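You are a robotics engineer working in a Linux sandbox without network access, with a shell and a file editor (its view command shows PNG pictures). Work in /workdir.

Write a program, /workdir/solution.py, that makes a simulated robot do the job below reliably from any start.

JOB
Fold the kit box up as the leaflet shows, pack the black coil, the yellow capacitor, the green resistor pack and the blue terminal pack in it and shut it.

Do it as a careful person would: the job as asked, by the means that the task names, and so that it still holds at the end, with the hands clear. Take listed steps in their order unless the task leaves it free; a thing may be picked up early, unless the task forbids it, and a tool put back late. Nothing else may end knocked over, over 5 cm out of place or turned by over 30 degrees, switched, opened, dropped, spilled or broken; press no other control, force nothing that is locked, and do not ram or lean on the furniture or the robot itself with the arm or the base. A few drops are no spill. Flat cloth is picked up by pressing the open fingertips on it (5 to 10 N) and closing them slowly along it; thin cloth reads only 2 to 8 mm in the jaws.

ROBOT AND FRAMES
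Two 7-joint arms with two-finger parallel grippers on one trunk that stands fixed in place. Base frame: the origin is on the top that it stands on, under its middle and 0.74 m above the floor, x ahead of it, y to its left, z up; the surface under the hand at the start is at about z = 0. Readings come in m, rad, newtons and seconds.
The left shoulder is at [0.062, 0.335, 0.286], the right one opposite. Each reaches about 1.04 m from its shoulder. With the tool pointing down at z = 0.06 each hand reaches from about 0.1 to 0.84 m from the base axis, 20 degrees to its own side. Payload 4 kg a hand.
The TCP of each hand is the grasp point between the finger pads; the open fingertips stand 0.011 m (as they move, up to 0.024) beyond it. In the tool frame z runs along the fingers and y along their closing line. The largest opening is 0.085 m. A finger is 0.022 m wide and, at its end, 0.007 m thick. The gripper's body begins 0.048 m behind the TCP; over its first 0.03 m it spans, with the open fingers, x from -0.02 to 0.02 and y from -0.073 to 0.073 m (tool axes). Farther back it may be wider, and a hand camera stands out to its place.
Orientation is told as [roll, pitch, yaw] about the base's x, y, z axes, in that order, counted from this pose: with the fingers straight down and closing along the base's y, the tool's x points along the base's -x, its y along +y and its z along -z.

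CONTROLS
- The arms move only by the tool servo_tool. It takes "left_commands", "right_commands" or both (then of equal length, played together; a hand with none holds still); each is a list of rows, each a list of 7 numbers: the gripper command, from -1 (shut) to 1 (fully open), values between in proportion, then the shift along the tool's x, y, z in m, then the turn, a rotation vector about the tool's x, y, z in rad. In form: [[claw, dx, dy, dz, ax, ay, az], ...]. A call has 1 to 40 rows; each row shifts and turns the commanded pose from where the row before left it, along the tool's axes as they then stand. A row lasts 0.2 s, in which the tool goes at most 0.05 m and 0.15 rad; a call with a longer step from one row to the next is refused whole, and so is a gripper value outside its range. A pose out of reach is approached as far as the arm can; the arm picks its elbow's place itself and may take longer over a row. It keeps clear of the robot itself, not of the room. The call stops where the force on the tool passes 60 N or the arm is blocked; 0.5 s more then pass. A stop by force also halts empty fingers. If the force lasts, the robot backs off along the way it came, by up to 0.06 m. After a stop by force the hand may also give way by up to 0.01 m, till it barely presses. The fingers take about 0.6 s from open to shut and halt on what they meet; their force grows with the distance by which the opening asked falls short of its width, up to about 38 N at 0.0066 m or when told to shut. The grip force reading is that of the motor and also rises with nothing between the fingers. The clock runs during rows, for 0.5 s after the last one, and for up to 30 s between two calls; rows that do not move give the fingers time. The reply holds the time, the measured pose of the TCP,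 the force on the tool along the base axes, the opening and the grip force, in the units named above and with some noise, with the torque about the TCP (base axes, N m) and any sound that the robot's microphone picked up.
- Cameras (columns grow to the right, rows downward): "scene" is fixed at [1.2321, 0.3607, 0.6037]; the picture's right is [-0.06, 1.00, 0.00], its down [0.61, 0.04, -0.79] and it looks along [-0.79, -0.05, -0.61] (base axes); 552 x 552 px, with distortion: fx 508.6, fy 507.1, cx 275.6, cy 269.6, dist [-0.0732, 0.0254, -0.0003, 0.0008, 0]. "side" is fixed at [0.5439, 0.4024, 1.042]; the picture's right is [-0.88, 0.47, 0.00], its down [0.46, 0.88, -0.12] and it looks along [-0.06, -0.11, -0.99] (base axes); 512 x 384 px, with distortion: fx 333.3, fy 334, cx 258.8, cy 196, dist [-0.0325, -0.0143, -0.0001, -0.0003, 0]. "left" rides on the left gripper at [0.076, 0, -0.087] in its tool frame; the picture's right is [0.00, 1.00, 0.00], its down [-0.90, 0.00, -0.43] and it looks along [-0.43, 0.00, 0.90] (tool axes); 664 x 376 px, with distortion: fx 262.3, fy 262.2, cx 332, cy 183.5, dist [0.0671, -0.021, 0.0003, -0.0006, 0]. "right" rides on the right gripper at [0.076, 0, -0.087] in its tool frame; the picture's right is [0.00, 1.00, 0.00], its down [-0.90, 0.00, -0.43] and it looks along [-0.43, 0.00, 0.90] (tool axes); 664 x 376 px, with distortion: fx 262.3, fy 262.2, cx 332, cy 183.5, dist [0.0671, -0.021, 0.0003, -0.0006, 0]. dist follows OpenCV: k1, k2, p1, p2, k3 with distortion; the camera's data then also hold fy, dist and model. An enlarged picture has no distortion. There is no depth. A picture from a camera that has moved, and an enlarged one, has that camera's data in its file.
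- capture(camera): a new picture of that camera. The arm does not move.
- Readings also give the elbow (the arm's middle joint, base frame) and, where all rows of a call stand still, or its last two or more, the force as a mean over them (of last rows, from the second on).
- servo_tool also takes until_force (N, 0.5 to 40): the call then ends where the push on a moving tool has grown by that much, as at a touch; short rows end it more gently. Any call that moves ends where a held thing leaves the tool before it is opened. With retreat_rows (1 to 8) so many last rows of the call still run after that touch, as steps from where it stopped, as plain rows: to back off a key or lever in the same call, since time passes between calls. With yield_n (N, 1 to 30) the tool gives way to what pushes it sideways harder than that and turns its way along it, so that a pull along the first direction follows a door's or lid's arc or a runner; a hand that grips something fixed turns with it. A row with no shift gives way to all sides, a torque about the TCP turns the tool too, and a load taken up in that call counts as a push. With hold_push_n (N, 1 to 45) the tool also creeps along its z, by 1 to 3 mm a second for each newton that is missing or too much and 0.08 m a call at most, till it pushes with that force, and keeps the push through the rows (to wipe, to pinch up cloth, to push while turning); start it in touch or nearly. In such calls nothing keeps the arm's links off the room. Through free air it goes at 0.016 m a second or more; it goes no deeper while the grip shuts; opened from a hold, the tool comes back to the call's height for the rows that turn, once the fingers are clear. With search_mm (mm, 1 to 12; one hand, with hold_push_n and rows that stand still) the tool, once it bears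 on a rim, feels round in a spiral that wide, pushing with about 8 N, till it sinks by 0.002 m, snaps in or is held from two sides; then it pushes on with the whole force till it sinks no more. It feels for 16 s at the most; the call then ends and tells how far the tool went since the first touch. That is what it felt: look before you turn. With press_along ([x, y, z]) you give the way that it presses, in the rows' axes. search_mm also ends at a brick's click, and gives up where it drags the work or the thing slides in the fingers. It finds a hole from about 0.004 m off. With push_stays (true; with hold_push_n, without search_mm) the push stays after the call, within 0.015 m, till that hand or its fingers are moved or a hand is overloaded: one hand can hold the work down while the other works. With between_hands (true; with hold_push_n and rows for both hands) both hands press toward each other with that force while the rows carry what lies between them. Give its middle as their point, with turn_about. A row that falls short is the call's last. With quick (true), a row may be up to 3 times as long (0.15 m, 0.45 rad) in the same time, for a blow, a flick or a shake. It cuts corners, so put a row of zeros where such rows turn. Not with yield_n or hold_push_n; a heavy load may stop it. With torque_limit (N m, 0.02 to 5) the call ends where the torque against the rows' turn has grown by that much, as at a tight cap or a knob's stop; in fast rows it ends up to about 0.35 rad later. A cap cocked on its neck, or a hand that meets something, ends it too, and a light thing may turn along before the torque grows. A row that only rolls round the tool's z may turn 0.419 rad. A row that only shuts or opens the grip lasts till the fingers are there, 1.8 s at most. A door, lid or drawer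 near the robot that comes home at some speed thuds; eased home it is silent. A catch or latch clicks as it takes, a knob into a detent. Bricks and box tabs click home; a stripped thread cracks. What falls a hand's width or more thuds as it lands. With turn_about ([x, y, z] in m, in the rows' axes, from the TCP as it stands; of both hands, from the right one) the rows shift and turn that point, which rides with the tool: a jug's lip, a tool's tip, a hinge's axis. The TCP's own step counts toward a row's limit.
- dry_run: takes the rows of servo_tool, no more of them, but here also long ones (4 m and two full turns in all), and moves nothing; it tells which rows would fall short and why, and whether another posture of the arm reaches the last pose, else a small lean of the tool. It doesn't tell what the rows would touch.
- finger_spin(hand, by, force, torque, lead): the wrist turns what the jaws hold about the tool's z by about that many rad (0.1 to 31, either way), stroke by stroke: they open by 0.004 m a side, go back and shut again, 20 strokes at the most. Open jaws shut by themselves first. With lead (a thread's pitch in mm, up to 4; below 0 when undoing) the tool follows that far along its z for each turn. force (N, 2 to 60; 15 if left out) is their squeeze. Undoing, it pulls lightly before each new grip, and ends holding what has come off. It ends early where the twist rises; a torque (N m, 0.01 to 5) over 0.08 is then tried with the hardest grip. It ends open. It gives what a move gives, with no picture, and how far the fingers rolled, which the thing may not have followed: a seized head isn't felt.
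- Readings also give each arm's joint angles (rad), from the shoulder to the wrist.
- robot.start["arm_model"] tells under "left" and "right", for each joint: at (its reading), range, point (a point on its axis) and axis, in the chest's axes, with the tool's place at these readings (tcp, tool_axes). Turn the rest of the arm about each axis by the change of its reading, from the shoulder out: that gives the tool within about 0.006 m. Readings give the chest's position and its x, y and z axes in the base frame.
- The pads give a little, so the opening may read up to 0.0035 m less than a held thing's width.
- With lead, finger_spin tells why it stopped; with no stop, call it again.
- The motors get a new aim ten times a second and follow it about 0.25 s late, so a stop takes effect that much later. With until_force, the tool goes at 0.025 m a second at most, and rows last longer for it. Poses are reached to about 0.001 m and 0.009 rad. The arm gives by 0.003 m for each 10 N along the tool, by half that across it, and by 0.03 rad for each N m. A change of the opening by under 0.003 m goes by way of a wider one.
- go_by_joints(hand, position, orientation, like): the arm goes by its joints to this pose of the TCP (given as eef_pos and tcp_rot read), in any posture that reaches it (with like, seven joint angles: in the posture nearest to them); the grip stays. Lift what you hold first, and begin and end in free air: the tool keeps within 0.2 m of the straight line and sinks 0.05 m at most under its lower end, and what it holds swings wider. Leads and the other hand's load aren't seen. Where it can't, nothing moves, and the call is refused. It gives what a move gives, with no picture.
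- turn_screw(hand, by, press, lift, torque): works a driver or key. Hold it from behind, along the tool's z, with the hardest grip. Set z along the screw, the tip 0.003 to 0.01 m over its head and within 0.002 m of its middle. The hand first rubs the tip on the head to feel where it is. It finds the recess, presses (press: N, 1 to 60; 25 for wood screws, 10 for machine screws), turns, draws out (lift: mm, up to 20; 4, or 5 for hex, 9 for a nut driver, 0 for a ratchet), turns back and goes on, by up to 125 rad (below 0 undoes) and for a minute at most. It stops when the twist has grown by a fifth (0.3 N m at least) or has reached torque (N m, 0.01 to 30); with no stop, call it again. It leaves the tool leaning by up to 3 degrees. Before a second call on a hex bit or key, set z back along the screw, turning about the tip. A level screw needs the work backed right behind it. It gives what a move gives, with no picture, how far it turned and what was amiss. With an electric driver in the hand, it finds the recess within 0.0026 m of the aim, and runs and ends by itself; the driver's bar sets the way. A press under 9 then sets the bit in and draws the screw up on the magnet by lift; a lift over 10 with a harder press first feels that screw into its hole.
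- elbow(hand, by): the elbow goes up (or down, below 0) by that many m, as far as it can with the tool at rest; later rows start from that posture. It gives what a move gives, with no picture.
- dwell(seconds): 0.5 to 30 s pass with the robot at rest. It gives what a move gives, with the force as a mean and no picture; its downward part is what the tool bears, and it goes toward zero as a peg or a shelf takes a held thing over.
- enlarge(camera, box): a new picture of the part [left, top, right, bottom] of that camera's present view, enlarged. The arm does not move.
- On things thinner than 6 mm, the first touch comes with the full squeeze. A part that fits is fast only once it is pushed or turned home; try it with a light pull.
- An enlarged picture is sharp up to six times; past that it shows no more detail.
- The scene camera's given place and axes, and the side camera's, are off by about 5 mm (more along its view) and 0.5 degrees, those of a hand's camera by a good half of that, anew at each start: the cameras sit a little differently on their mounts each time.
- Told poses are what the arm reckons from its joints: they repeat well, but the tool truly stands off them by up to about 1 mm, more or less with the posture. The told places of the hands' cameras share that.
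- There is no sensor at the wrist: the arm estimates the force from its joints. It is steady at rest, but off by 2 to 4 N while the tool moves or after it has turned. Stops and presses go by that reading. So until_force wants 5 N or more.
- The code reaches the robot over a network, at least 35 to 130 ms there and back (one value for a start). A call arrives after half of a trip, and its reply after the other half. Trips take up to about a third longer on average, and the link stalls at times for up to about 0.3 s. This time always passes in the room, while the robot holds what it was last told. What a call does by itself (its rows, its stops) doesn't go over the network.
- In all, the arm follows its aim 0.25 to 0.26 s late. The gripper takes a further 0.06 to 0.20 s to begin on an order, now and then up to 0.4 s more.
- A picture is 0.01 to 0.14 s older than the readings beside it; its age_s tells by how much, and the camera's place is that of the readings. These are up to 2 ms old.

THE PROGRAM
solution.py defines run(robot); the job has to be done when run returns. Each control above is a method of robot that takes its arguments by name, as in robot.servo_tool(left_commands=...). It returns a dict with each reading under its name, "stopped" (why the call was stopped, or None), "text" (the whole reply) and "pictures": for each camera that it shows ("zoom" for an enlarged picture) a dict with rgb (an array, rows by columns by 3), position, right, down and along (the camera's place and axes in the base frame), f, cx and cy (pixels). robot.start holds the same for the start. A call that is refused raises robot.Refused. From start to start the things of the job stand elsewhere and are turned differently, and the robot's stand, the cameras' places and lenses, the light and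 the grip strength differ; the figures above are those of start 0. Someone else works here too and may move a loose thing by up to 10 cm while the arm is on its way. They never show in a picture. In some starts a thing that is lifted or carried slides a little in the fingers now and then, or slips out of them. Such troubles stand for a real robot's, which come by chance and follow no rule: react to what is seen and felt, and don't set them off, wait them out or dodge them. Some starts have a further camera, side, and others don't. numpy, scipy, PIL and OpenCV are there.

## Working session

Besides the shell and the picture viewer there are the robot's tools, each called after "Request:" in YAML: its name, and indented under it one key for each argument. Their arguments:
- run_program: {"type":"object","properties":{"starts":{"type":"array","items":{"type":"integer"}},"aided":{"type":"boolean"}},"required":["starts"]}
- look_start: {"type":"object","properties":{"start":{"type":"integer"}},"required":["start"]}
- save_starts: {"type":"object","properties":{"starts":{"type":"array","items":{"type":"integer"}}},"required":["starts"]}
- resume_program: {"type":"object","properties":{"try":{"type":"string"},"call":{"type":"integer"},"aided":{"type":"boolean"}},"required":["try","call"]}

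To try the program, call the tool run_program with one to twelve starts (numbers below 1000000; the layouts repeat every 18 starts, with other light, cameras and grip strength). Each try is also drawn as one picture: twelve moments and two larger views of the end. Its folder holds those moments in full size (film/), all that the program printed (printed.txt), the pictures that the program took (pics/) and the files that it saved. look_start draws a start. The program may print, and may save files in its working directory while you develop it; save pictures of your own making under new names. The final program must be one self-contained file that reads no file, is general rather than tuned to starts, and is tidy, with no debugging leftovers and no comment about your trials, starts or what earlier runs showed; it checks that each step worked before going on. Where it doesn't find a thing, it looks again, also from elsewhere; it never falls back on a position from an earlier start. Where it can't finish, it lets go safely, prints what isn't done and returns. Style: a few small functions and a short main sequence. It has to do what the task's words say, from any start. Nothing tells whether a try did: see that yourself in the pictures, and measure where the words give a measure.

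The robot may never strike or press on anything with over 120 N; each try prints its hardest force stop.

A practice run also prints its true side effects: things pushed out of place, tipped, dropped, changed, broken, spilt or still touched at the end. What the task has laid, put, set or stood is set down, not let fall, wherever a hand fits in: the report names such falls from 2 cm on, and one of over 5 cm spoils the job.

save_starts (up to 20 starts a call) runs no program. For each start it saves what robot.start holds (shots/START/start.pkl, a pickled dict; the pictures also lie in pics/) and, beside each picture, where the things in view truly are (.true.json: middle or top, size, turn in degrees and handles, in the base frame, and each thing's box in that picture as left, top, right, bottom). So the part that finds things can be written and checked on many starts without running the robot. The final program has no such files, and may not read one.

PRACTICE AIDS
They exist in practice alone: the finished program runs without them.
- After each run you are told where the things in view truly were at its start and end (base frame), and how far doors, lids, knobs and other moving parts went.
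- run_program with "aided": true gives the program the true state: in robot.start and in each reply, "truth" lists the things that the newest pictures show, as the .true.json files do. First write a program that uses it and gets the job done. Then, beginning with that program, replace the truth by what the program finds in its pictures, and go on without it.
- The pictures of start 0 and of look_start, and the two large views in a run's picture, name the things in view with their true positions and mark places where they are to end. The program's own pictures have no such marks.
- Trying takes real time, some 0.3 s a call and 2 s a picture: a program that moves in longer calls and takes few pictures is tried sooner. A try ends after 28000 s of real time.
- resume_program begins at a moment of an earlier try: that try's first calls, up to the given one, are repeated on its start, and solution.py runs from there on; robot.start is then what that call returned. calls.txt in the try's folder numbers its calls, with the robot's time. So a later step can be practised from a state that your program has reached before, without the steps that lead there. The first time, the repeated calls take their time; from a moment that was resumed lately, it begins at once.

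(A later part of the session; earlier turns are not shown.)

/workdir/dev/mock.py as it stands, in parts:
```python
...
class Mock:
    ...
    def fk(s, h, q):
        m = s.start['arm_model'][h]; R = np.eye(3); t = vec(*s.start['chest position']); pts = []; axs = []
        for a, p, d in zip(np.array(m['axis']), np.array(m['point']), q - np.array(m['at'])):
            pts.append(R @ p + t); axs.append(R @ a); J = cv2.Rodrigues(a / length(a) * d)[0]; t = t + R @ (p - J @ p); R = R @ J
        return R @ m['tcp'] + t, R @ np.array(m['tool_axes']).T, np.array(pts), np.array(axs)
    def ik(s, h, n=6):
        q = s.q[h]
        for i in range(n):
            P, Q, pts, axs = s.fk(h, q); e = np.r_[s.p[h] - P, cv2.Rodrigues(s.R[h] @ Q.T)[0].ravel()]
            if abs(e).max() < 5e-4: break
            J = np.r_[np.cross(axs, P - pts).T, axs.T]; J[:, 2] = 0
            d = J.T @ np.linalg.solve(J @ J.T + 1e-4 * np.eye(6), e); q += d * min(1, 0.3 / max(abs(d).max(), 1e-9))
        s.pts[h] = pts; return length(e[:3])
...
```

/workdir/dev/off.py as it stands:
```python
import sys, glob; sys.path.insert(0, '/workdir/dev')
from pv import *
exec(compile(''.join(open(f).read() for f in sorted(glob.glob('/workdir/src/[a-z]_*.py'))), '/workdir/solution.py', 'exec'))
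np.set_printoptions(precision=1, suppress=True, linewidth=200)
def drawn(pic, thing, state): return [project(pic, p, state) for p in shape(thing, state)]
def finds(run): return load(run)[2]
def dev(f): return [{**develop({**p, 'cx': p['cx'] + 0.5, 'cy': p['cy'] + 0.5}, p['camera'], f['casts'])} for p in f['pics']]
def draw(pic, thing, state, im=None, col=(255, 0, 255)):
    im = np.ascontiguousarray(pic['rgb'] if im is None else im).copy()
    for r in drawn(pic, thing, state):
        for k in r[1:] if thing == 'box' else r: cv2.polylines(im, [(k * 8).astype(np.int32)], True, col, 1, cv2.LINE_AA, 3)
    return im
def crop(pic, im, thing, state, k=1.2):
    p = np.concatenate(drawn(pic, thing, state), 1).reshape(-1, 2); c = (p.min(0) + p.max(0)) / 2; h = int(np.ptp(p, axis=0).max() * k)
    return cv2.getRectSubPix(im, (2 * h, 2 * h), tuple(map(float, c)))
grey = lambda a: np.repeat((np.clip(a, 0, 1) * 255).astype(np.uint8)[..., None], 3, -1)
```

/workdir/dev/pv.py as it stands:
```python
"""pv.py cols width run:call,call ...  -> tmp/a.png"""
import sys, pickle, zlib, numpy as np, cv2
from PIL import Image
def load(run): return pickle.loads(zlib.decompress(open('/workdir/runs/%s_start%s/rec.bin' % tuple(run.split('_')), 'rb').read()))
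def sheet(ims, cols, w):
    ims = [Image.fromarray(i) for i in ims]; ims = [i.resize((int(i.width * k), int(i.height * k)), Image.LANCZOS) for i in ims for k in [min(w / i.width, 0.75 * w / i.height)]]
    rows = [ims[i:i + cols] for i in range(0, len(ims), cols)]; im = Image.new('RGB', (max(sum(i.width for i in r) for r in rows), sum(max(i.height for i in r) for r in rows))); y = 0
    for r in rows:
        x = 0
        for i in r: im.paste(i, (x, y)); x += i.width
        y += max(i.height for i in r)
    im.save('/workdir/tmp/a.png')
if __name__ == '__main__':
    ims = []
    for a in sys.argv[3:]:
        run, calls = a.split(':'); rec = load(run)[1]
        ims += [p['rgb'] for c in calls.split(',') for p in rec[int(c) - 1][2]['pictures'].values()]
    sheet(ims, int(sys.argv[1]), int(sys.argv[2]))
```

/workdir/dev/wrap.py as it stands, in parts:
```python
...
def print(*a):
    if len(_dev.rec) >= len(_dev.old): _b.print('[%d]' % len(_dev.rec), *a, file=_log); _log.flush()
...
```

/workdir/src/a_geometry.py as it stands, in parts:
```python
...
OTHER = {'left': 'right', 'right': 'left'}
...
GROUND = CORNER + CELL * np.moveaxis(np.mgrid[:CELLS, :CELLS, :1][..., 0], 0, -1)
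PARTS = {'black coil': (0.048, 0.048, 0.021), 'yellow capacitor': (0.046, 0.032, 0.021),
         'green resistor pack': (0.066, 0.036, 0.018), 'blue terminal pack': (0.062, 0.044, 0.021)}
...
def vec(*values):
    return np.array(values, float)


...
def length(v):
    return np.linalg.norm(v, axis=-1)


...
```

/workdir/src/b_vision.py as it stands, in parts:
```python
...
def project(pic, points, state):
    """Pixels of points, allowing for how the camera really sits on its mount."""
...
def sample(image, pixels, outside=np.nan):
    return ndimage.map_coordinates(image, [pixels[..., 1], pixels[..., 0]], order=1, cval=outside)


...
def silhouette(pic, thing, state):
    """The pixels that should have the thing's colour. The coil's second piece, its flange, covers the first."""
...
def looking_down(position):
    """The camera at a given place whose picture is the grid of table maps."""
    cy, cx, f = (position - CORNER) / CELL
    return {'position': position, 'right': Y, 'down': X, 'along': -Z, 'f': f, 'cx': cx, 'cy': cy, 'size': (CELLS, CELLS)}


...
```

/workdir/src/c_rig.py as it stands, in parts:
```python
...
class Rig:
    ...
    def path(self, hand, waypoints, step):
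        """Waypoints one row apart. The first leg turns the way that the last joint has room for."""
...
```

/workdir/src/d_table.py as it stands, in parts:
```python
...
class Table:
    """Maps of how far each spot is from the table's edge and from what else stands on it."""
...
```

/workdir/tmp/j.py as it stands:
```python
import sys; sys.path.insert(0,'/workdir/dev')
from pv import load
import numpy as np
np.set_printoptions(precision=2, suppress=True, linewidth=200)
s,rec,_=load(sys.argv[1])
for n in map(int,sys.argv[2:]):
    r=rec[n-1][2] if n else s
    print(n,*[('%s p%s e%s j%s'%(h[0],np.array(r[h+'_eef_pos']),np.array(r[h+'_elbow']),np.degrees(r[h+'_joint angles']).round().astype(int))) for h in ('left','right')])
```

Request:
run_program:
  starts: [68,89,200,201,203,207]
  aided: true

```text
start 68: the program ran to its end; ended at 339 s after 203 calls; force stops 0; side effects: none; picture: runs/047_start68/film.png
truly, at the start (base frame, m): kit box middle [0.225, 0.102, 0.002], turned -4.0 degrees; black coil middle [0.195, -0.278, 0.011], turned 140.0 degrees; kit box inside top [0.225, 0.104, 0.003], turned -4.0 degrees; yellow capacitor middle [0.032, -0.225, 0.011], turned -175.0 degrees; green resistor pack middle [0.287, -0.277, 0.009], turned -53.0 degrees; blue terminal pack middle [0.049, -0.144, 0.011], turned -24.0 degrees; kit box right front ear middle [0.329, -0.023, 0.002], turned to -0.0 degrees (shut 90.0, open 0.0); kit box right side middle [0.337, 0.094, 0.002], turned to 0.0 degrees (shut 90.0, open 0.0); kit box right back ear middle [0.344, 0.211, 0.002], turned to 0.0 degrees (shut 90.0, open 0.0)
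truly, at the end (base frame, m): kit box middle [0.314, 0.007, 0.002], turned 51.0 degrees; black coil middle [0.329, -0.418, 0.011], turned 119.0 degrees; kit box inside top [0.312, 0.008, 0.003], turned 51.0 degrees; yellow capacitor middle [0.032, -0.225, 0.011], turned -175.0 degrees; green resistor pack middle [0.286, -0.51, 0.009], turned -68.0 degrees; blue terminal pack middle [0.33, -0.6, 0.011], turned -29.0 degrees; kit box left front ear middle [0.333, -0.155, 0.002], turned to 0.3 degrees (shut 90.0, open 0.0); kit box right side middle [0.385, 0.093, 0.002], turned to 0.1 degrees (shut 90.0, open 0.0); kit box left side middle [0.242, -0.08, 0.002], turned to -0.0 degrees (shut 90.0, open 0.0); kit box right back ear middle [0.294, 0.167, 0.002], turned to 0.2 degrees (shut 90.0, open 0.0); kit box front wall middle [0.404, -0.068, 0.002], turned to 0.0 degrees (shut 90.0, open 0.0); kit box wall top middle [0.426, -0.086, 0.002], turned to -0.0 degrees (shut 90.0, open 0.0); kit box inner wall middle [0.448, -0.104, 0.002], turned to -0.0 degrees (shut 90.0, open 0.0); kit box back wall middle [0.223, 0.081, 0.002], turned to -0.0 degrees (shut 90.0, open 0.0); kit box right front ear middle [0.475, 0.019, 0.002], turned to 0.1 degrees (shut 90.0, open 0.0); kit box left back ear middle [0.152, -0.006, 0.002], turned to 0.4 degrees (shut 90.0, open 0.0)
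truly, parts that move: kit box right front ear turns from 90 (shut) to 0 (open) degrees: -0 at the start, -0 to 0.1 on the way, 0.1 at the end; kit box right side turns from 90 (shut) to 0 (open) degrees: 0 at the start, -0.1 to 0.1 on the way, 0.1 at the end; kit box right back ear turns from 90 (shut) to 0 (open) degrees: 0 at the start, 0 to 0.2 on the way, 0.2 at the end; kit box right lid wing turns from 90 (shut) to 0 (open) degrees: 0 at the start, 0 to 0 on the way, 0 at the end; kit box lid turns from 90 (shut) to 0 (open) degrees: 0 at the start, 0 to 0 on the way, 0 at the end; kit box back wall turns from 90 (shut) to 0 (open) degrees: -0 at the start, -0.1 to -0 on the way, -0 at the end; kit box lid flap turns from 90 (shut) to 0 (open) degrees: 0 at the start, 0 to 0 on the way, 0 at the end; kit box front wall turns from 90 (shut) to 0 (open) degrees: -0 at the start, -0 to -0 on the way, 0 at the end
Stopped: there is no room to work on the box. Not done: raise the left side, raise the right side, turn the left ears in, turn the right ears in, lock the front wall, crease the lid, pack the parts, shut the box.

start 89: the program ran to its end; ended at 329 s after 175 calls; force stops 0; side effects: none; picture: runs/047_start89/film.png
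truly, at the start (base frame, m): kit box middle [0.5, 0.187, 0.002], turned 58.0 degrees; black coil middle [0.738, 0.192, 0.011], turned -125.0 degrees; kit box inside top [0.499, 0.188, 0.003], turned 58.0 degrees; yellow capacitor middle [0.818, 0.229, 0.011], turned -68.0 degrees; green resistor pack middle [0.761, 0.088, 0.009], turned -79.0 degrees; blue terminal pack middle [0.835, 0.062, 0.011], turned 114.0 degrees; leaflet middle [0.34, -0.135, 0.133], turned -164.0 degrees; kit box left front ear middle [0.542, 0.03, 0.002], turned to -0.0 degrees (shut 90.0, open 0.0); kit box back wall middle [0.4, 0.248, 0.002], turned to -0.0 degrees (shut 90.0, open 0.0); kit box lid middle [0.305, 0.306, 0.002], turned to 0.0 degrees (shut 90.0, open 0.0); kit box left side middle [0.442, 0.091, 0.002], turned to 0.0 degrees (shut 90.0, open 0.0); kit box right back ear middle [0.459, 0.343, 0.002], turned to 0.0 degrees (shut 90.0, open 0.0); kit box right lid wing middle [0.355, 0.395, 0.002], turned to 0.0 degrees (shut 90.0, open 0.0); kit box left back ear middle [0.342, 0.152, 0.002], turned to 0.0 degrees (shut 90.0, open 0.0); kit box left lid wing middle [0.249, 0.221, 0.002], turned to 0.0 degrees (shut 90.0, open 0.0); kit box lid flap middle [0.213, 0.363, 0.002], turned to 0.0 degrees (shut 90.0, open 0.0)
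truly, at the end (base frame, m): kit box middle [0.469, 0.202, 0.002], turned 60.0 degrees; black coil middle [0.738, 0.192, 0.011], turned -125.0 degrees; kit box inside top [0.468, 0.203, 0.003], turned 60.0 degrees; yellow capacitor middle [0.818, 0.229, 0.011], turned -68.0 degrees; green resistor pack middle [0.751, -0.003, 0.009], turned -70.0 degrees; blue terminal pack middle [0.835, 0.062, 0.011], turned 114.0 degrees; kit box left side middle [0.425, 0.127, 0.027], turned to 88.8 degrees (shut 90.0, open 0.0); kit box right side middle [0.513, 0.277, 0.027], turned to 88.8 degrees (shut 90.0, open 0.0); kit box left front ear middle [0.516, 0.108, 0.028], turned to 89.6 degrees (shut 90.0, open 0.0); kit box right back ear middle [0.42, 0.299, 0.028], turned to 83.3 degrees (shut 90.0, open 0.0); kit box wall top middle [0.546, 0.157, 0.053], turned to 81.6 degrees (shut 90.0, open 0.0); kit box inner wall middle [0.542, 0.159, 0.028], turned to 97.5 degrees (shut 90.0, open 0.0); kit box front wall middle [0.549, 0.156, 0.027], turned to 89.5 degrees (shut 90.0, open 0.0); kit box right front ear middle [0.575, 0.207, 0.028], turned to 89.6 degrees (shut 90.0, open 0.0); kit box left back ear middle [0.361, 0.198, 0.028], turned to 83.0 degrees (shut 90.0, open 0.0); kit box back wall middle [0.368, 0.262, 0.002], turned to -0.0 degrees (shut 90.0, open 0.0)
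truly, parts that move: kit box left front ear turns from 90 (shut) to 0 (open) degrees: -0 at the start, -9.7 to 102.7 on the way, 89.6 at the end; kit box back wall turns from 90 (shut) to 0 (open) degrees: -0 at the start, -1.7 to 0.2 on the way, -0 at the end; kit box lid turns from 90 (shut) to 0 (open) degrees: 0 at the start, -0.1 to 0 on the way, -0.1 at the end; kit box left side turns from 90 (shut) to 0 (open) degrees: 0 at the start, 0 to 90.4 on the way, 88.8 at the end; kit box right back ear turns from 90 (shut) to 0 (open) degrees: 0 at the start, -8 to 84 on the way, 83.3 at the end; kit box right lid wing turns from 90 (shut) to 0 (open) degrees: 0 at the start, 0 to 0 on the way, 0 at the end; kit box left back ear turns from 90 (shut) to 0 (open) degrees: 0 at the start, -9.7 to 83.7 on the way, 83 at the end; kit box left lid wing turns from 90 (shut) to 0 (open) degrees: 0 at the start, 0 to 0 on the way, 0 at the end
crease_lid was broken off: the left hand cannot reach
crease_lid was broken off: the left hand cannot reach
crease_lid was broken off: the left hand cannot reach
Stopped: these creases are not folded: back, left_wing, right_wing. Not done: crease the lid, pack the parts, shut the box.

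start 200: the program ran to its end; ended at 506 s after 274 calls; force stops 0; side effects: none; picture: runs/047_start200/film.png
truly, at the start (base frame, m): kit box middle [0.536, 0.144, 0.002], turned 69.0 degrees; black coil middle [0.73, 0.288, 0.011], turned -51.0 degrees; kit box inside top [0.535, 0.144, 0.003], turned 69.0 degrees; yellow capacitor middle [0.875, 0.283, 0.011], turned -164.0 degrees; green resistor pack middle [0.86, 0.196, 0.009], turned 43.0 degrees; blue terminal pack middle [0.75, -0.039, 0.011], turned -109.0 degrees; leaflet middle [0.354, -0.155, 0.133], turned 161.0 degrees; kit box right back ear middle [0.467, 0.29, 0.002], turned to 0.0 degrees (shut 90.0, open 0.0); kit box right lid wing middle [0.355, 0.321, 0.002], turned to 0.0 degrees (shut 90.0, open 0.0); kit box right side middle [0.576, 0.249, 0.002], turned to 0.0 degrees (shut 90.0, open 0.0); kit box back wall middle [0.427, 0.185, 0.002], turned to -0.0 degrees (shut 90.0, open 0.0); kit box lid middle [0.322, 0.225, 0.002], turned to 0.0 degrees (shut 90.0, open 0.0); kit box left side middle [0.497, 0.039, 0.002], turned to 0.0 degrees (shut 90.0, open 0.0); kit box left front ear middle [0.607, -0.003, 0.002], turned to -0.0 degrees (shut 90.0, open 0.0); kit box lid flap middle [0.221, 0.263, 0.002], turned to 0.0 degrees (shut 90.0, open 0.0); kit box left back ear middle [0.388, 0.08, 0.002], turned to 0.0 degrees (shut 90.0, open 0.0)
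truly, at the end (base frame, m): kit box middle [0.454, 0.162, 0.002], turned 86.0 degrees; black coil middle [0.416, 0.203, 0.014], turned -94.0 degrees; kit box inside top [0.452, 0.163, 0.003], turned 86.0 degrees; yellow capacitor middle [0.491, 0.117, 0.014], turned 131.0 degrees; green resistor pack middle [0.417, 0.133, 0.012], turned 40.0 degrees; blue terminal pack middle [0.49, 0.193, 0.014], turned -49.0 degrees; kit box right lid wing middle [0.456, 0.245, 0.033], turned to 87.8 degrees (shut 90.0, open 0.0); kit box left lid wing middle [0.445, 0.08, 0.033], turned to 87.8 degrees (shut 90.0, open 0.0); kit box right side middle [0.46, 0.249, 0.027], turned to 89.2 degrees (shut 90.0, open 0.0); kit box left side middle [0.448, 0.076, 0.027], turned to 89.2 degrees (shut 90.0, open 0.0); kit box lid middle [0.447, 0.163, 0.053], turned to 92.2 degrees (shut 90.0, open 0.0); kit box right back ear middle [0.37, 0.226, 0.027], turned to 90.0 degrees (shut 90.0, open 0.0); kit box left back ear middle [0.362, 0.11, 0.027], turned to 90.0 degrees (shut 90.0, open 0.0); kit box right front ear middle [0.546, 0.214, 0.027], turned to 89.6 degrees (shut 90.0, open 0.0); kit box left front ear middle [0.538, 0.099, 0.027], turned to 89.6 degrees (shut 90.0, open 0.0); kit box wall top middle [0.542, 0.157, 0.053], turned to 81.7 degrees (shut 90.0, open 0.0)
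truly, parts that move: kit box right back ear turns from 90 (shut) to 0 (open) degrees: 0 at the start, -11.2 to 90.2 on the way, 90 at the end; kit box right lid wing turns from 90 (shut) to 0 (open) degrees: 0 at the start, 0 to 113.2 on the way, 87.8 at the end; kit box right side turns from 90 (shut) to 0 (open) degrees: 0 at the start, 0 to 90.3 on the way, 89.2 at the end; kit box back wall turns from 90 (shut) to 0 (open) degrees: -0 at the start, -2 to 90.5 on the way, 87.8 at the end; kit box lid turns from 90 (shut) to 0 (open) degrees: 0 at the start, -2.1 to 92.2 on the way, 92.2 at the end; kit box left side turns from 90 (shut) to 0 (open) degrees: 0 at the start, -0.1 to 90.4 on the way, 89.2 at the end; kit box left front ear turns from 90 (shut) to 0 (open) degrees: -0 at the start, -11.4 to 105.7 on the way, 89.6 at the end; kit box lid flap turns from 90 (shut) to 0 (open) degrees: 0 at the start, -1.3 to 121.2 on the way, 87.5 at the end

start 201: the program ran to its end; ended at 427 s after 228 calls; force stops 0; side effects: none; picture: runs/047_start201/film.png
truly, at the start (base frame, m): kit box middle [0.424, 0.256, 0.002], turned 94.0 degrees; black coil middle [0.76, 0.326, 0.011], turned 74.0 degrees; kit box inside top [0.423, 0.256, 0.003], turned 94.0 degrees; yellow capacitor middle [0.835, 0.236, 0.011], turned 94.0 degrees; green resistor pack middle [0.581, 0.018, 0.009], turned 162.0 degrees; blue terminal pack middle [0.763, 0.163, 0.011], turned 13.0 degrees; leaflet middle [0.372, -0.17, 0.133], turned -165.0 degrees; kit box right side middle [0.416, 0.368, 0.002], turned to 0.0 degrees (shut 90.0, open 0.0); kit box left back ear middle [0.316, 0.135, 0.002], turned to 0.0 degrees (shut 90.0, open 0.0); kit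 box right front ear middle [0.533, 0.376, 0.002], turned to -0.0 degrees (shut 90.0, open 0.0); kit box left side middle [0.433, 0.144, 0.002], turned to 0.0 degrees (shut 90.0, open 0.0); kit box right back ear middle [0.299, 0.359, 0.002], turned to 0.0 degrees (shut 90.0, open 0.0); kit box front wall middle [0.541, 0.265, 0.002], turned to -0.0 degrees (shut 90.0, open 0.0); kit box back wall middle [0.307, 0.247, 0.002], turned to -0.0 degrees (shut 90.0, open 0.0); kit box wall top middle [0.57, 0.267, 0.002], turned to -0.0 degrees (shut 90.0, open 0.0); kit box inner wall middle [0.598, 0.269, 0.002], turned to 0.0 degrees (shut 90.0, open 0.0)
truly, at the end (base frame, m): kit box middle [0.476, 0.2, 0.002], turned 89.0 degrees; black coil middle [0.435, 0.24, 0.014], turned 27.0 degrees; kit box inside top [0.474, 0.201, 0.003], turned 89.0 degrees; yellow capacitor middle [0.515, 0.158, 0.014], turned 44.0 degrees; green resistor pack middle [0.44, 0.167, 0.012], turned -137.0 degrees; blue terminal pack middle [0.511, 0.234, 0.014], turned 43.0 degrees; kit box right lid wing middle [0.474, 0.283, 0.032], turned to 87.8 degrees (shut 90.0, open 0.0); kit box left lid wing middle [0.471, 0.118, 0.032], turned to 87.8 degrees (shut 90.0, open 0.0); kit box right side middle [0.477, 0.287, 0.027], turned to 89.3 degrees (shut 90.0, open 0.0); kit box left side middle [0.474, 0.114, 0.027], turned to 89.3 degrees (shut 90.0, open 0.0); kit box lid middle [0.469, 0.201, 0.052], turned to 92.4 degrees (shut 90.0, open 0.0); kit box right back ear middle [0.389, 0.26, 0.027], turned to 89.9 degrees (shut 90.0, open 0.0); kit box left back ear middle [0.387, 0.144, 0.027], turned to 90.0 degrees (shut 90.0, open 0.0); kit box right front ear middle [0.565, 0.256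, 0.027], turned to 89.6 degrees (shut 90.0, open 0.0); kit box wall top middle [0.564, 0.199, 0.053], turned to 82.1 degrees (shut 90.0, open 0.0); kit box left front ear middle [0.563, 0.141, 0.027], turned to 89.6 degrees (shut 90.0, open 0.0)
truly, parts that move: kit box right side turns from 90 (shut) to 0 (open) degrees: 0 at the start, 0 to 90.4 on the way, 89.3 at the end; kit box left back ear turns from 90 (shut) to 0 (open) degrees: 0 at the start, -9.2 to 90 on the way, 90 at the end; kit box right front ear turns from 90 (shut) to 0 (open) degrees: -0 at the start, -11.4 to 112.8 on the way, 89.6 at the end; kit box left side turns from 90 (shut) to 0 (open) degrees: 0 at the start, -0.1 to 90.3 on the way, 89.3 at the end; kit box right back ear turns from 90 (shut) to 0 (open) degrees: 0 at the start, -11.4 to 90.1 on the way, 89.9 at the end; kit box front wall turns from 90 (shut) to 0 (open) degrees: -0 at the start, -0 to 91.2 on the way, 89.5 at the end; kit box back wall turns from 90 (shut) to 0 (open) degrees: -0 at the start, -5.9 to 90.5 on the way, 87.7 at the end; kit box wall top turns from 90 (shut) to 0 (open) degrees: -0 at the start, -0 to 97 on the way, 82.1 at the end

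start 203: the program ran to its end; ended at 476 s after 268 calls; force stops 0; side effects: none; picture: runs/047_start203/film.png
truly, at the start (base frame, m): kit box middle [0.507, 0.277, 0.002], turned 87.0 degrees; black coil middle [0.75, 0.239, 0.011], turned -98.0 degrees; kit box inside top [0.505, 0.277, 0.003], turned 87.0 degrees; yellow capacitor middle [0.824, 0.111, 0.011], turned 104.0 degrees; green resistor pack middle [0.676, 0.087, 0.009], turned 18.0 degrees; blue terminal pack middle [0.706, -0.032, 0.011], turned -65.0 degrees; leaflet middle [0.362, -0.141, 0.133], turned 162.0 degrees; kit box right side middle [0.513, 0.389, 0.002], turned to -0.0 degrees (shut 90.0, open 0.0); kit box right back ear middle [0.397, 0.395, 0.002], turned to 0.0 degrees (shut 90.0, open 0.0); kit box right front ear middle [0.631, 0.382, 0.002], turned to -0.0 degrees (shut 90.0, open 0.0); kit box back wall middle [0.39, 0.283, 0.002], turned to -0.0 degrees (shut 90.0, open 0.0); kit box front wall middle [0.624, 0.27, 0.002], turned to -0.0 degrees (shut 90.0, open 0.0); kit box wall top middle [0.653, 0.269, 0.002], turned to -0.0 degrees (shut 90.0, open 0.0); kit box inner wall middle [0.681, 0.267, 0.002], turned to -0.0 degrees (shut 90.0, open 0.0); kit box right lid wing middle [0.281, 0.392, 0.002], turned to 0.0 degrees (shut 90.0, open 0.0); kit box left side middle [0.501, 0.165, 0.002], turned to 0.0 degrees (shut 90.0, open 0.0)
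truly, at the end (base frame, m): kit box middle [0.463, 0.176, 0.002], turned 86.0 degrees; black coil middle [0.428, 0.218, 0.014], turned -140.0 degrees; kit box inside top [0.462, 0.176, 0.003], turned 86.0 degrees; yellow capacitor middle [0.503, 0.133, 0.014], turned 130.0 degrees; green resistor pack middle [0.429, 0.143, 0.012], turned 41.0 degrees; blue terminal pack middle [0.503, 0.211, 0.014], turned 42.0 degrees; kit box right lid wing middle [0.465, 0.258, 0.032], turned to 87.8 degrees (shut 90.0, open 0.0); kit box left lid wing middle [0.454, 0.093, 0.032], turned to 87.8 degrees (shut 90.0, open 0.0); kit box right side middle [0.469, 0.262, 0.027], turned to 89.3 degrees (shut 90.0, open 0.0); kit box left side middle [0.458, 0.089, 0.027], turned to 89.3 degrees (shut 90.0, open 0.0); kit box lid middle [0.457, 0.176, 0.052], turned to 92.2 degrees (shut 90.0, open 0.0); kit box left back ear middle [0.372, 0.123, 0.027], turned to 90.3 degrees (shut 90.0, open 0.0); kit box right front ear middle [0.555, 0.227, 0.027], turned to 89.6 degrees (shut 90.0, open 0.0); kit box right back ear middle [0.379, 0.24, 0.027], turned to 90.3 degrees (shut 90.0, open 0.0); kit box wall top middle [0.552, 0.17, 0.053], turned to 82.0 degrees (shut 90.0, open 0.0); kit box left front ear middle [0.548, 0.112, 0.027], turned to 89.6 degrees (shut 90.0, open 0.0)
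truly, parts that move: kit box right side turns from 90 (shut) to 0 (open) degrees: -0 at the start, -0 to 90.3 on the way, 89.3 at the end; kit box right back ear turns from 90 (shut) to 0 (open) degrees: 0 at the start, -10.9 to 90.3 on the way, 90.3 at the end; kit box right front ear turns from 90 (shut) to 0 (open) degrees: -0 at the start, -11 to 111.4 on the way, 89.6 at the end; kit box back wall turns from 90 (shut) to 0 (open) degrees: -0 at the start, -6.4 to 90.5 on the way, 88 at the end; kit box front wall turns from 90 (shut) to 0 (open) degrees: -0 at the start, -0 to 91.2 on the way, 89.5 at the end; kit box wall top turns from 90 (shut) to 0 (open) degrees: -0 at the start, -0 to 96.9 on the way, 82 at the end; kit box inner wall turns from 90 (shut) to 0 (open) degrees: -0 at the start, -0 to 109.4 on the way, 97.1 at the end; kit box right lid wing turns from 90 (shut) to 0 (open) degrees: 0 at the start, 0 to 115.8 on the way, 87.8 at the end

start 207: the program ran to its end; ended at 481 s after 253 calls; force stops 0; side effects: none; picture: runs/047_start207/film.png
truly, at the start (base frame, m): kit box middle [0.309, 0.172, 0.002], turned 78.0 degrees; black coil middle [0.683, 0.205, 0.011], turned 141.0 degrees; kit box inside top [0.307, 0.172, 0.003], turned 78.0 degrees; yellow capacitor middle [0.596, 0.213, 0.011], turned 49.0 degrees; green resistor pack middle [0.788, 0.245, 0.009], turned 19.0 degrees; blue terminal pack middle [0.797, 0.158, 0.011], turned 137.0 degrees; leaflet middle [0.403, -0.103, 0.133], turned 179.0 degrees; kit box left front ear middle [0.401, 0.038, 0.002], turned to -0.0 degrees (shut 90.0, open 0.0); kit box right front ear middle [0.447, 0.257, 0.002], turned to -0.0 degrees (shut 90.0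, open 0.0); kit box right side middle [0.332, 0.281, 0.002], turned to 0.0 degrees (shut 90.0, open 0.0); kit box left side middle [0.286, 0.062, 0.002], turned to 0.0 degrees (shut 90.0, open 0.0); kit box front wall middle [0.424, 0.147, 0.002], turned to -0.0 degrees (shut 90.0, open 0.0); kit box wall top middle [0.452, 0.141, 0.002], turned to -0.0 degrees (shut 90.0, open 0.0); kit box inner wall middle [0.48, 0.135, 0.002], turned to 0.0 degrees (shut 90.0, open 0.0); kit box right back ear middle [0.218, 0.305, 0.002], turned to 0.0 degrees (shut 90.0, open 0.0); kit box left back ear middle [0.172, 0.086, 0.002], turned to 0.0 degrees (shut 90.0, open 0.0)
truly, at the end (base frame, m): kit box middle [0.464, 0.223, 0.002], turned 90.0 degrees; black coil middle [0.424, 0.263, 0.014], turned 121.0 degrees; kit box inside top [0.463, 0.223, 0.003], turned 90.0 degrees; yellow capacitor middle [0.505, 0.182, 0.014], turned -46.0 degrees; green resistor pack middle [0.431, 0.19, 0.012], turned 46.0 degrees; blue terminal pack middle [0.498, 0.258, 0.014], turned -134.0 degrees; kit box right lid wing middle [0.46, 0.306, 0.032], turned to 87.8 degrees (shut 90.0, open 0.0); kit box left lid wing middle [0.462, 0.14, 0.032], turned to 87.8 degrees (shut 90.0, open 0.0); kit box right side middle [0.464, 0.31, 0.027], turned to 89.3 degrees (shut 90.0, open 0.0); kit box left side middle [0.465, 0.136, 0.027], turned to 89.3 degrees (shut 90.0, open 0.0); kit box lid middle [0.458, 0.223, 0.052], turned to 92.2 degrees (shut 90.0, open 0.0); kit box right back ear middle [0.376, 0.281, 0.027], turned to 90.1 degrees (shut 90.0, open 0.0); kit box left back ear middle [0.377, 0.164, 0.027], turned to 90.1 degrees (shut 90.0, open 0.0); kit box right front ear middle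 [0.552, 0.281, 0.027], turned to 89.6 degrees (shut 90.0, open 0.0); kit box wall top middle [0.553, 0.224, 0.053], turned to 84.4 degrees (shut 90.0, open 0.0); kit box left front ear middle [0.553, 0.166, 0.027], turned to 89.6 degrees (shut 90.0, open 0.0)
truly, parts that move: kit box left front ear turns from 90 (shut) to 0 (open) degrees: -0 at the start, -10.2 to 108.1 on the way, 89.6 at the end; kit box right front ear turns from 90 (shut) to 0 (open) degrees: -0 at the start, -10.8 to 115 on the way, 89.6 at the end; kit box right side turns from 90 (shut) to 0 (open) degrees: 0 at the start, 0 to 90 on the way, 89.3 at the end; kit box left side turns from 90 (shut) to 0 (open) degrees: 0 at the start, -0.1 to 90.3 on the way, 89.3 at the end; kit box front wall turns from 90 (shut) to 0 (open) degrees: -0 at the start, -0 to 91.2 on the way, 89.5 at the end; kit box wall top turns from 90 (shut) to 0 (open) degrees: -0 at the start, -0 to 96.7 on the way, 84.4 at the end; kit box inner wall turns from 90 (shut) to 0 (open) degrees: 0 at the start, 0 to 108.5 on the way, 94.7 at the end; kit box right back ear turns from 90 (shut) to 0 (open) degrees: 0 at the start, -11 to 90.2 on the way, 90.1 at the end
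```

```bash
cd /workdir; grep -E "slide:2[456]|tip_tray|crease_|set_tray" runs/047_start89/log.txt | cut -c1-250 | head -14; grep -E "slide:2[456]|reach|STOP" runs/047_start68/log.txt | cut -c1-200 | grep -E "box|reach" | head; grep -hE "STOP|reach|REFUSED" runs/047_start20*/log.txt | cut -c1-220
```

```text
[34] 60s slide:25 L0 F1,-2,0 R0 F-1,-1,-0 | 
[35] 64s slide:26 L0 F2,2,-0 R0 F0,-3,-0 | box(470,191,2 y-32 t0) leafl(338,-138,133 y-165 t0)
[119] 227s tip_tray:3 L60 F-0,-1,-1 R10 F2,5,0 | 
[120] 229s tip_tray:5 L60 F-1,-1,-1 R10 F4,5,-2 left hand out of reach, :row 6 (row 6: joint 6 at its end (1 is at the shoulder); short by 0.009 m and 0.07 rad) | box(474,200,38 y-31 t24)
[121] 231s crease_lid:6 L40 F0,-1,-1 R10 F4,5,-1 left hand out of reach, :row 4 (row 4: joint 6 at its end (1 is at the shoulder); short by 0.032 m and 0.0 rad) | 
[122] 234s set_tray_down:2 L0 F-1,-2,-1 R40 F2,3,-0 | box(474,201,2 y-31 t0)
[138] 261s tip_tray:3 L60 F-2,-2,-0 R10 F3,5,-0 | 
[139] 264s tip_tray:5 L60 F-0,-3,-1 R10 F4,3,-1 left hand out of reach, :row 6 (row 6: joint 6 at its end (1 is at the shoulder); short by 0.005 m and 0.035 rad) | box(472,201,38 y-31 t23)
[140] 265s crease_lid:6 L40 F0,-3,0 R10 F4,3,-1 left hand out of reach, :row 4 (row 4: joint 6 at its end (1 is at the shoulder); short by 0.032 m and 0.0 rad) | 
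[141] 268s set_tray_down:2 L0 F-2,-1,-0 R40 F2,5,-3 | box(472,201,2 y-31 t0)
[157] 296s tip_tray:3 L60 F-0,-1,0 R10 F2,4,-0 | box(469,202,2 y-30 t0)
[158] 298s tip_tray:5 L60 F-1,-3,-3 R10 F4,5,0 left hand out of reach, :row 7 (row 7: joint 6 at its end (1 is at the shoulder); short by 0.018 m and 0.122 rad) | box(468,202,38 y-30 t24)
[159] 300s crease_lid:6 L40 F-2,-3,-2 R10 F4,5,-0 left hand out of reach, :row 4 (row 4: joint 6 at its end (1 is at the shoulder); short by 0.032 m and 0.0 rad) | 
[160] 303s set_tray_down:2 L0 F-0,-2,1 R40 F4,6,0 | box(469,202,2 y-30 t0)
[83] 162s slide:26 L0 F1,1,6 R0 F1,-0,-1 | box(215,-31,2 y-90 t0)
[93] 182s slide:26 L0 F4,8,3 R0 F-13,-12,6 | box(308,9,2 y-53 t0)
[106] 202s slide:26 L0 F4,-2,6 R0 F-7,-2,10 | box(312,5,2 y-45 t0)
[119] 221s slide:26 L0 F2,-6,6 R0 F-6,0,8 | box(313,5,2 y-41 t0)
```

```bash
cd /workdir; python3 tmp/j.py 047_89 40 43 50 60 65 70 119 120 121; grep -n "tip_tray:5\|crease_back\|crease_wings\|tuck_" runs/047_start200/log.txt | cut -d' ' -f1,3 | sed 's/.*\[//; s/\]//' | tr '\n' ';'; python3 - <<'E'
import sys; sys.path.insert(0,'/workdir/dev')
from pv import load
import numpy as np, re
for run in ('047_200','047_203','047_207','047_201'):
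    s,rec,_=load(run); log=open('/workdir/runs/%s_start%s/log.txt'%tuple(run.split('_'))).read()
    who={int(a):b for a,b in re.findall(r'\[(\d+)\] \d+s (\S+)',log)}; out={}
    for n,(nm,k,r) in enumerate(rec,1):
        if n in who:
            for h in ('left','right'):
                q=np.degrees(r[h+'_joint angles'])
                for j,l in enumerate((175,126,175,145,175,117,175)):
                    if abs(q[j])>l-12: out[who[n],h[0],j+1]=round(q[j])
    print(); print(run,out)
E
```

```text
133 tip_tray:5;137 crease_back:7;138 crease_back:9;139 crease_back:9;140 crease_back:10;144 crease_wings_and_flap:9;145 crease_wings_and_flap:11;146 crease_wings_and_flap:12;147 crease_wings_and_flap:11;148 crease_wings_and_flap:12;149 crease_wings_and_flap:14;150 crease_wings_and_flap:15;256 tuck_wings:9;257 tuck_wings:10;258 tuck_wings:11;259 tuck_wings:12;260 tuck_wings:14;261 tuck_wings:14;262 tuck_wings:15;263 tuck_wings:15;264 tuck_flap:10;265 tuck_flap:11;266 tuck_flap:12;267 tuck_flap:13;268 tuck_flap:14;269 tuck_flap:15;270 tuck_flap:16;
047_200 {('crease_wings_and_flap:15', 'l', 6): 108}

047_203 {('crease_wings_and_flap:15', 'l', 6): 108}

047_207 {('slide:16', 'l', 4): 136, ('slide:17', 'l', 4): 137, ('slide:25', 'l', 4): 137, ('crease_wings_and_flap:15', 'l', 6): 109}

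047_201 {('crease_wings_and_flap:15', 'l', 6): 109}Traceback (most recent call last):
  File "/workdir/tmp/j.py", line 8, in <module>
    print(n,*[('%s p%s e%s j%s'%(h[0],np.array(r[h+'_eef_pos']),np.array(r[h+'_elbow']),np.degrees(r[h+'_joint angles']).round().astype(int))) for h in ('left','right')])
                                               ~^^^^^^^^^^^^^^
KeyError: 'left_eef_pos'
```

```bash
cd /workdir; cat > tmp/c9.py <<'E'
import sys; sys.path.insert(0,'/workdir/dev')
from off import *
import off, types
np.set_printoptions(precision=3, suppress=True)
ims=[]
for run in sys.argv[1:]:
    F=finds(run); s,rec,_=load(run)
    f=[f for f in F if f['thing']=='blue terminal pack'][0]
    st={**f['now']}
    rig=types.SimpleNamespace(state=st,shoulder={hand: np.add(s['chest position'], s['arm_model'][hand]['point'][1]) for hand in OTHER})
    P=dev(f); t=Table(rig,P); print(run,len(P),t.goal,rig.shoulder['left'])
    im=np.dstack([(t.maps['edge']>0)*120,(t.maps['things']>0)*120,silhouette(looking_down(100*Z),'box',st)*100+silhouette(looking_down(100*Z),'box',{**st,'box':t.goal})*150+sum(silhouette(looking_down(100*Z),n,st) for n in PARTS)*100]).astype(np.uint8)
    o=np.nanmedian([np.dstack([sample(np.where(p['hidden'],np.nan,p['rgb'][...,k]),project(p,GROUND,st)) for k in range(3)]) for p in P],0)
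    ims.append(np.vstack([cv2.resize(i[40:230,60:260],None,fx=2,fy=2) for i in (im,np.nan_to_num(o).astype(np.uint8))]))
cv2.imwrite('tmp/a.png',np.hstack(ims)[...,::-1])
E
python3 tmp/c9.py 047_89 044_71 040_53 047_68 2>&1 | grep -v Warn
```

```text
  o=np.nanmedian([np.dstack([sample(np.where(p['hidden'],np.nan,p['rgb'][...,k]),project(p,GROUND,st)) for k in range(3)]) for p in P],0)
047_89 5 [  0.47   0.19 -32.  ] [0.065 0.327 0.286]
044_71 5 [  0.48   0.22 -24.  ] [0.062 0.335 0.286]
040_53 5 [  0.49   0.23 -24.  ] [0.065 0.328 0.286]
047_68 5 [  0.31   0.01 -36.  ] [0.063 0.335 0.286]
```

View /workdir/tmp/a.png

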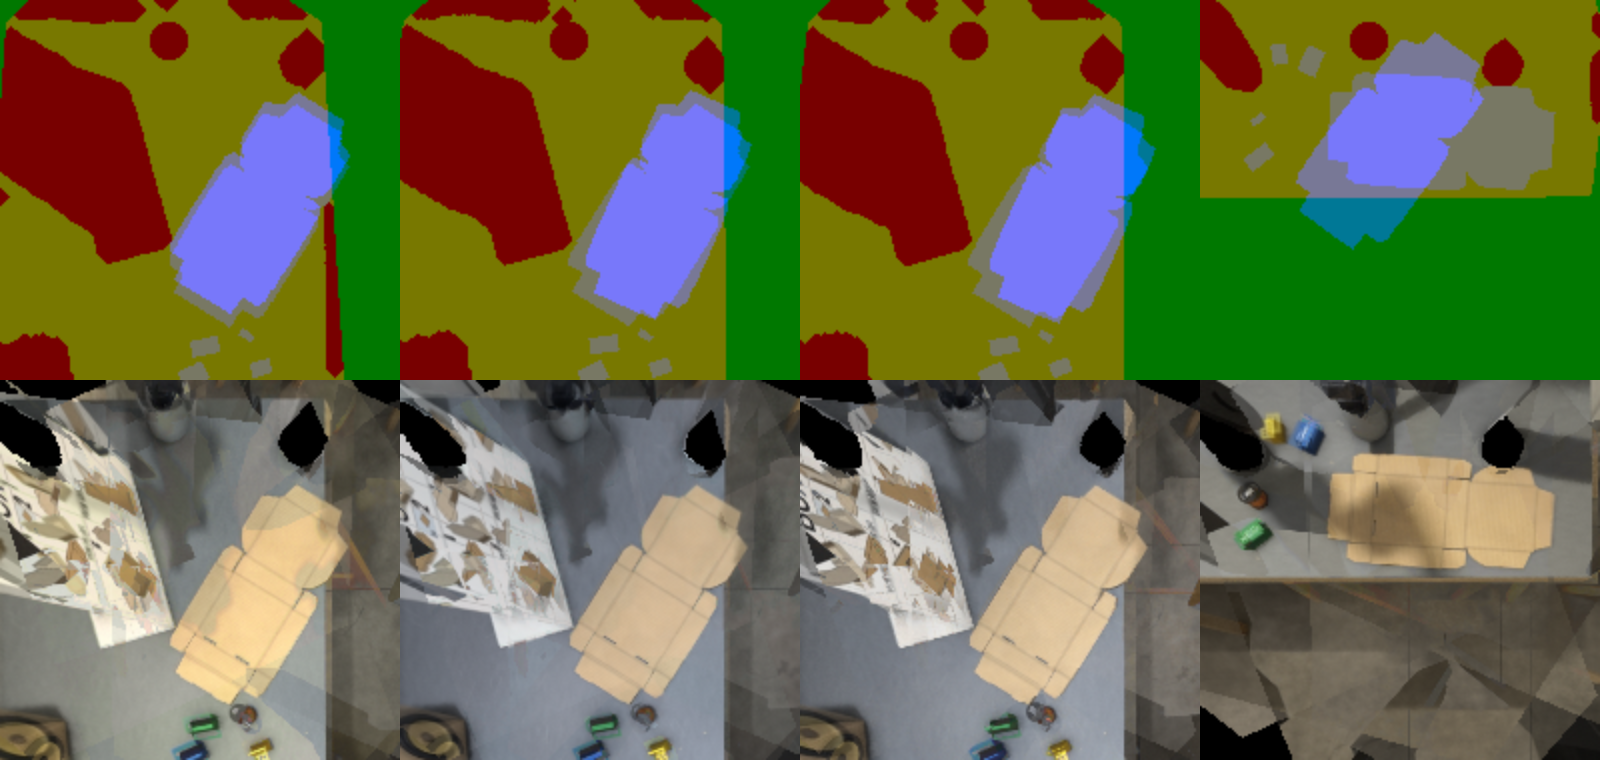

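```bash
cd /workdir; grep -E "slide|see box" runs/047_start68/log.txt | cut -c1-160 | sed -n 14,62p;  python3 tmp/j.py 047_89 119 120 121
```

```text
[88]    see box [91 85 77] err 0.7 -1.5 0.5  
[90] 171s slide:16 L0 F3,-0,0 R0 F-0,-0,-0 | 
[91] 173s slide:17 L0 F-4,1,12 R0 F1,1,14 | 
[92] 174s slide:25 L0 F-3,-1,5 R0 F1,1,2 | 
[93] 182s slide:26 L0 F4,8,3 R0 F-13,-12,6 | box(308,9,2 y-53 t0)
[94] 183s slide:27 L0 F-1,-2,0 R0 F0,-0,-2 | 
[98]    see box [7 7 9; 77 73 88] err 2.1 -1.5 0.5  
[100] 192s slide:16 L0 F-1,-3,0 R0 F0,0,0 | 
[101] 194s slide:17 L0 F-1,4,2 R0 F-0,-0,15 | 
[102] 194s slide:23 L0 F0,1,-3 R0 F-0,-1,-2 | 
[103] 196s slide:16 L0 F-2,1,-1 R0 F0,1,1 | 
[104] 198s slide:17 L0 F-1,3,17 R0 F-1,-2,20 | 
[105] 199s slide:25 L0 F-0,1,10 R0 F-0,-1,7 | 
[106] 202s slide:26 L0 F4,-2,6 R0 F-7,-2,10 | box(312,5,2 y-45 t0)
[107] 203s slide:27 L0 F2,0,-2 R0 F-0,-1,-1 | 
[111]    see box [77 76 89] err 2.4 -1.2 0.2  
[113] 211s slide:16 L0 F-0,0,-0 R0 F1,-1,-1 | 
[114] 213s slide:17 L0 F1,0,4 R0 F-2,0,14 | 
[115] 214s slide:23 L0 F2,0,-3 R0 F0,0,-0 | 
[116] 215s slide:16 L0 F2,-1,-0 R0 F-0,1,1 | 
[117] 217s slide:17 L0 F-3,1,16 R0 F-2,-2,20 | 
[118] 218s slide:25 L0 F-1,0,8 R0 F-1,-2,9 | 
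[119] 221s slide:26 L0 F2,-6,6 R0 F-6,0,8 | box(313,5,2 y-41 t0)
[120] 222s slide:27 L0 F-2,-0,-1 R0 F-0,-2,-2 | 
[124]    see box [73 75 89] err 1.9 -0.9 0.1  
[126] 229s slide:16 L0 F-1,1,0 R0 F-0,-0,-0 | 
[127] 231s slide:17 L0 F0,-2,2 R0 F-1,-1,14 | 
[128] 232s slide:23 L0 F2,-1,1 R0 F-0,1,-2 | 
[129] 234s slide:16 L0 F1,-1,3 R0 F-0,-0,1 | 
[130] 236s slide:17 L0 F-3,1,16 R0 F-1,-1,20 | 
[131] 236s slide:25 L0 F-1,-1,7 R0 F-0,-2,8 | 
[132] 239s slide:26 L0 F3,-4,2 R0 F-3,0,7 | 
[133] 240s slide:27 L0 F-0,1,-3 R0 F0,-1,-2 | 
[137]    see box [76 77 88] err 2.6 -1.5 0.2  
[139] 248s slide:16 L0 F-1,-0,-3 R0 F0,-1,-0 | 
[140] 250s slide:17 L0 F-1,-0,2 R0 F-1,0,13 | 
[141] 251s slide:23 L0 F-1,1,1 R0 F-0,0,-2 | 
[142] 252s slide:16 L0 F0,1,2 R0 F-1,-0,0 | 
[143] 254s slide:17 L0 F-2,1,16 R0 F-2,-1,20 | 
[144] 255s slide:25 L0 F1,0,8 R0 F-1,0,7 | 
[145] 258s slide:26 L0 F4,-2,4 R0 F-4,2,10 | 
[146] 259s slide:27 L0 F0,-0,-4 R0 F0,0,-2 | 
[150]    see box [76 76 86] err 1.7 -1.6 0.5  
[152] 267s slide:16 L0 F-1,1,-2 R0 F0,0,-1 | 
[153] 269s slide:17 L0 F0,-1,1 R0 F-1,-0,14 | 
[154] 270s slide:23 L0 F1,-3,1 R0 F0,-0,-1 | 
[155] 271s slide:16 L0 F1,-2,1 R0 F-0,-0,0 | 
[156] 273s slide:17 L0 F-5,2,17 R0 F0,-2,20 | 
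[157] 274s slide:25 L0 F-4,0,8 R0 F-0,-0,10 | 
119 l p[0.54 0.41 0.22] e[0.32 0.5  0.56] j[-32  49 -27  61  -2  94  42] r p[0.54 0.13 0.04] e[ 0.29 -0.1   0.55] j[  45   50    9   87  -38   23 -130]
120 l p[0.47 0.44 0.16] e[0.34 0.63 0.39] j[-46  76 -45  49   1 117  26] r p[0.55 0.12 0.04] e[ 0.38 -0.18  0.51] j[  26   58   -4   74  -43   45 -124]
121 l p[0.47 0.44 0.16] e[0.34 0.63 0.39] j[-46  77 -47  49   2 118  25] r p[0.55 0.12 0.04] e[ 0.38 -0.18  0.51] j[  26   58   -4   74  -43   45 -124]
```

```bash
cd /workdir; cat > tmp/ik.py <<'E'
import sys; sys.path.insert(0,'/workdir/dev')
from mock import *
from pv import load
D=[]
for run in ('047_68','044_50','047_89','047_200','047_207','043_46'):
    st,rec,_=load(run); m=Mock.__new__(Mock); m.start=st; last=st
    for nm,k,r in rec:
        if isinstance(r,str) or 'left_joint angles' not in r: continue
        if nm=='servo_tool' and not r['stopped'] and 'out of reach' not in r['text']:
            for h in OTHER:
                q=vec(*last[h+'_joint angles']); p,R,_,_=m.fk(h,q); Q=[];N=[];S=[]
                for row in k[h+'_commands']:
                    row=vec(*row); p=p+R@row[1:4]; R=R@cv2.Rodrigues(row[4:])[0]; q0=q.copy()
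                    for i in range(3):
                        P,T,pts,axs=m.fk(h,q); e=np.r_[p-P,cv2.Rodrigues(R@T.T)[0].ravel()]; J=np.r_[np.cross(axs,P-pts).T,axs.T]
                        q=q+np.linalg.pinv(J)@e
                    n=np.linalg.svd(J)[2][-1]; n*=np.sign(n[2]-n[0]); Q.append(q);N.append(n);S.append(q-q0)
                res=(vec(*r[h+'_joint angles'])-q)
                D.append((run,h,np.array(Q),np.array(N),np.array(S),res@n,r['time']-last['time']))
        last=r
pickle.dump(D,open('/workdir/tmp/ik.pkl','wb'))
y=np.array([d[5] for d in D]); print(len(y),np.degrees(np.percentile(abs(y),[50,75,90,97,100])))
def reg(name,F):
    F=np.array(F); w=np.ones(len(y))
    for _ in range(10):
        c=np.linalg.lstsq(F*w[:,None],y*w,rcond=None)[0]; w=1/np.sqrt(np.maximum(abs(y-F@c),0.005))
    print(name,c.round(4),np.degrees(np.percentile(abs(y-F@c),[50,75,90,97,100])))
reg('rows',[np.r_[(d[2]*d[3]).sum(0),d[3].sum(0)] for d in D])
reg('steps',[np.r_[(d[2]*d[3]*length(d[4])[:,None]).sum(0),(d[3]*length(d[4])[:,None]).sum(0)] for d in D])
reg('weights',[(d[3]*d[4]).sum(0)[:6] for d in D])
E
python3 tmp/ik.py
```

```text
1406 [ 0.238  0.894  1.888  3.99  88.048]
rows [ 0.    -0.    -0.001 -0.038 -0.    -0.001 -0.     0.002  0.    -0.001  0.006 -0.001  0.002 -0.   ] [ 0.227  0.872  1.893  4.092 88.029]
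steps [ 0.012  0.015 -0.012 -2.209 -0.028 -0.04  -0.014  0.114 -0.037 -0.018  0.147  0.005  0.085  0.045] [ 0.196  0.873  1.938  4.244 88.068]
weights [ 0.047  0.015 -0.016 -0.355  0.009 -0.055] [ 0.246  0.875  1.952  4.191 88.204]
```

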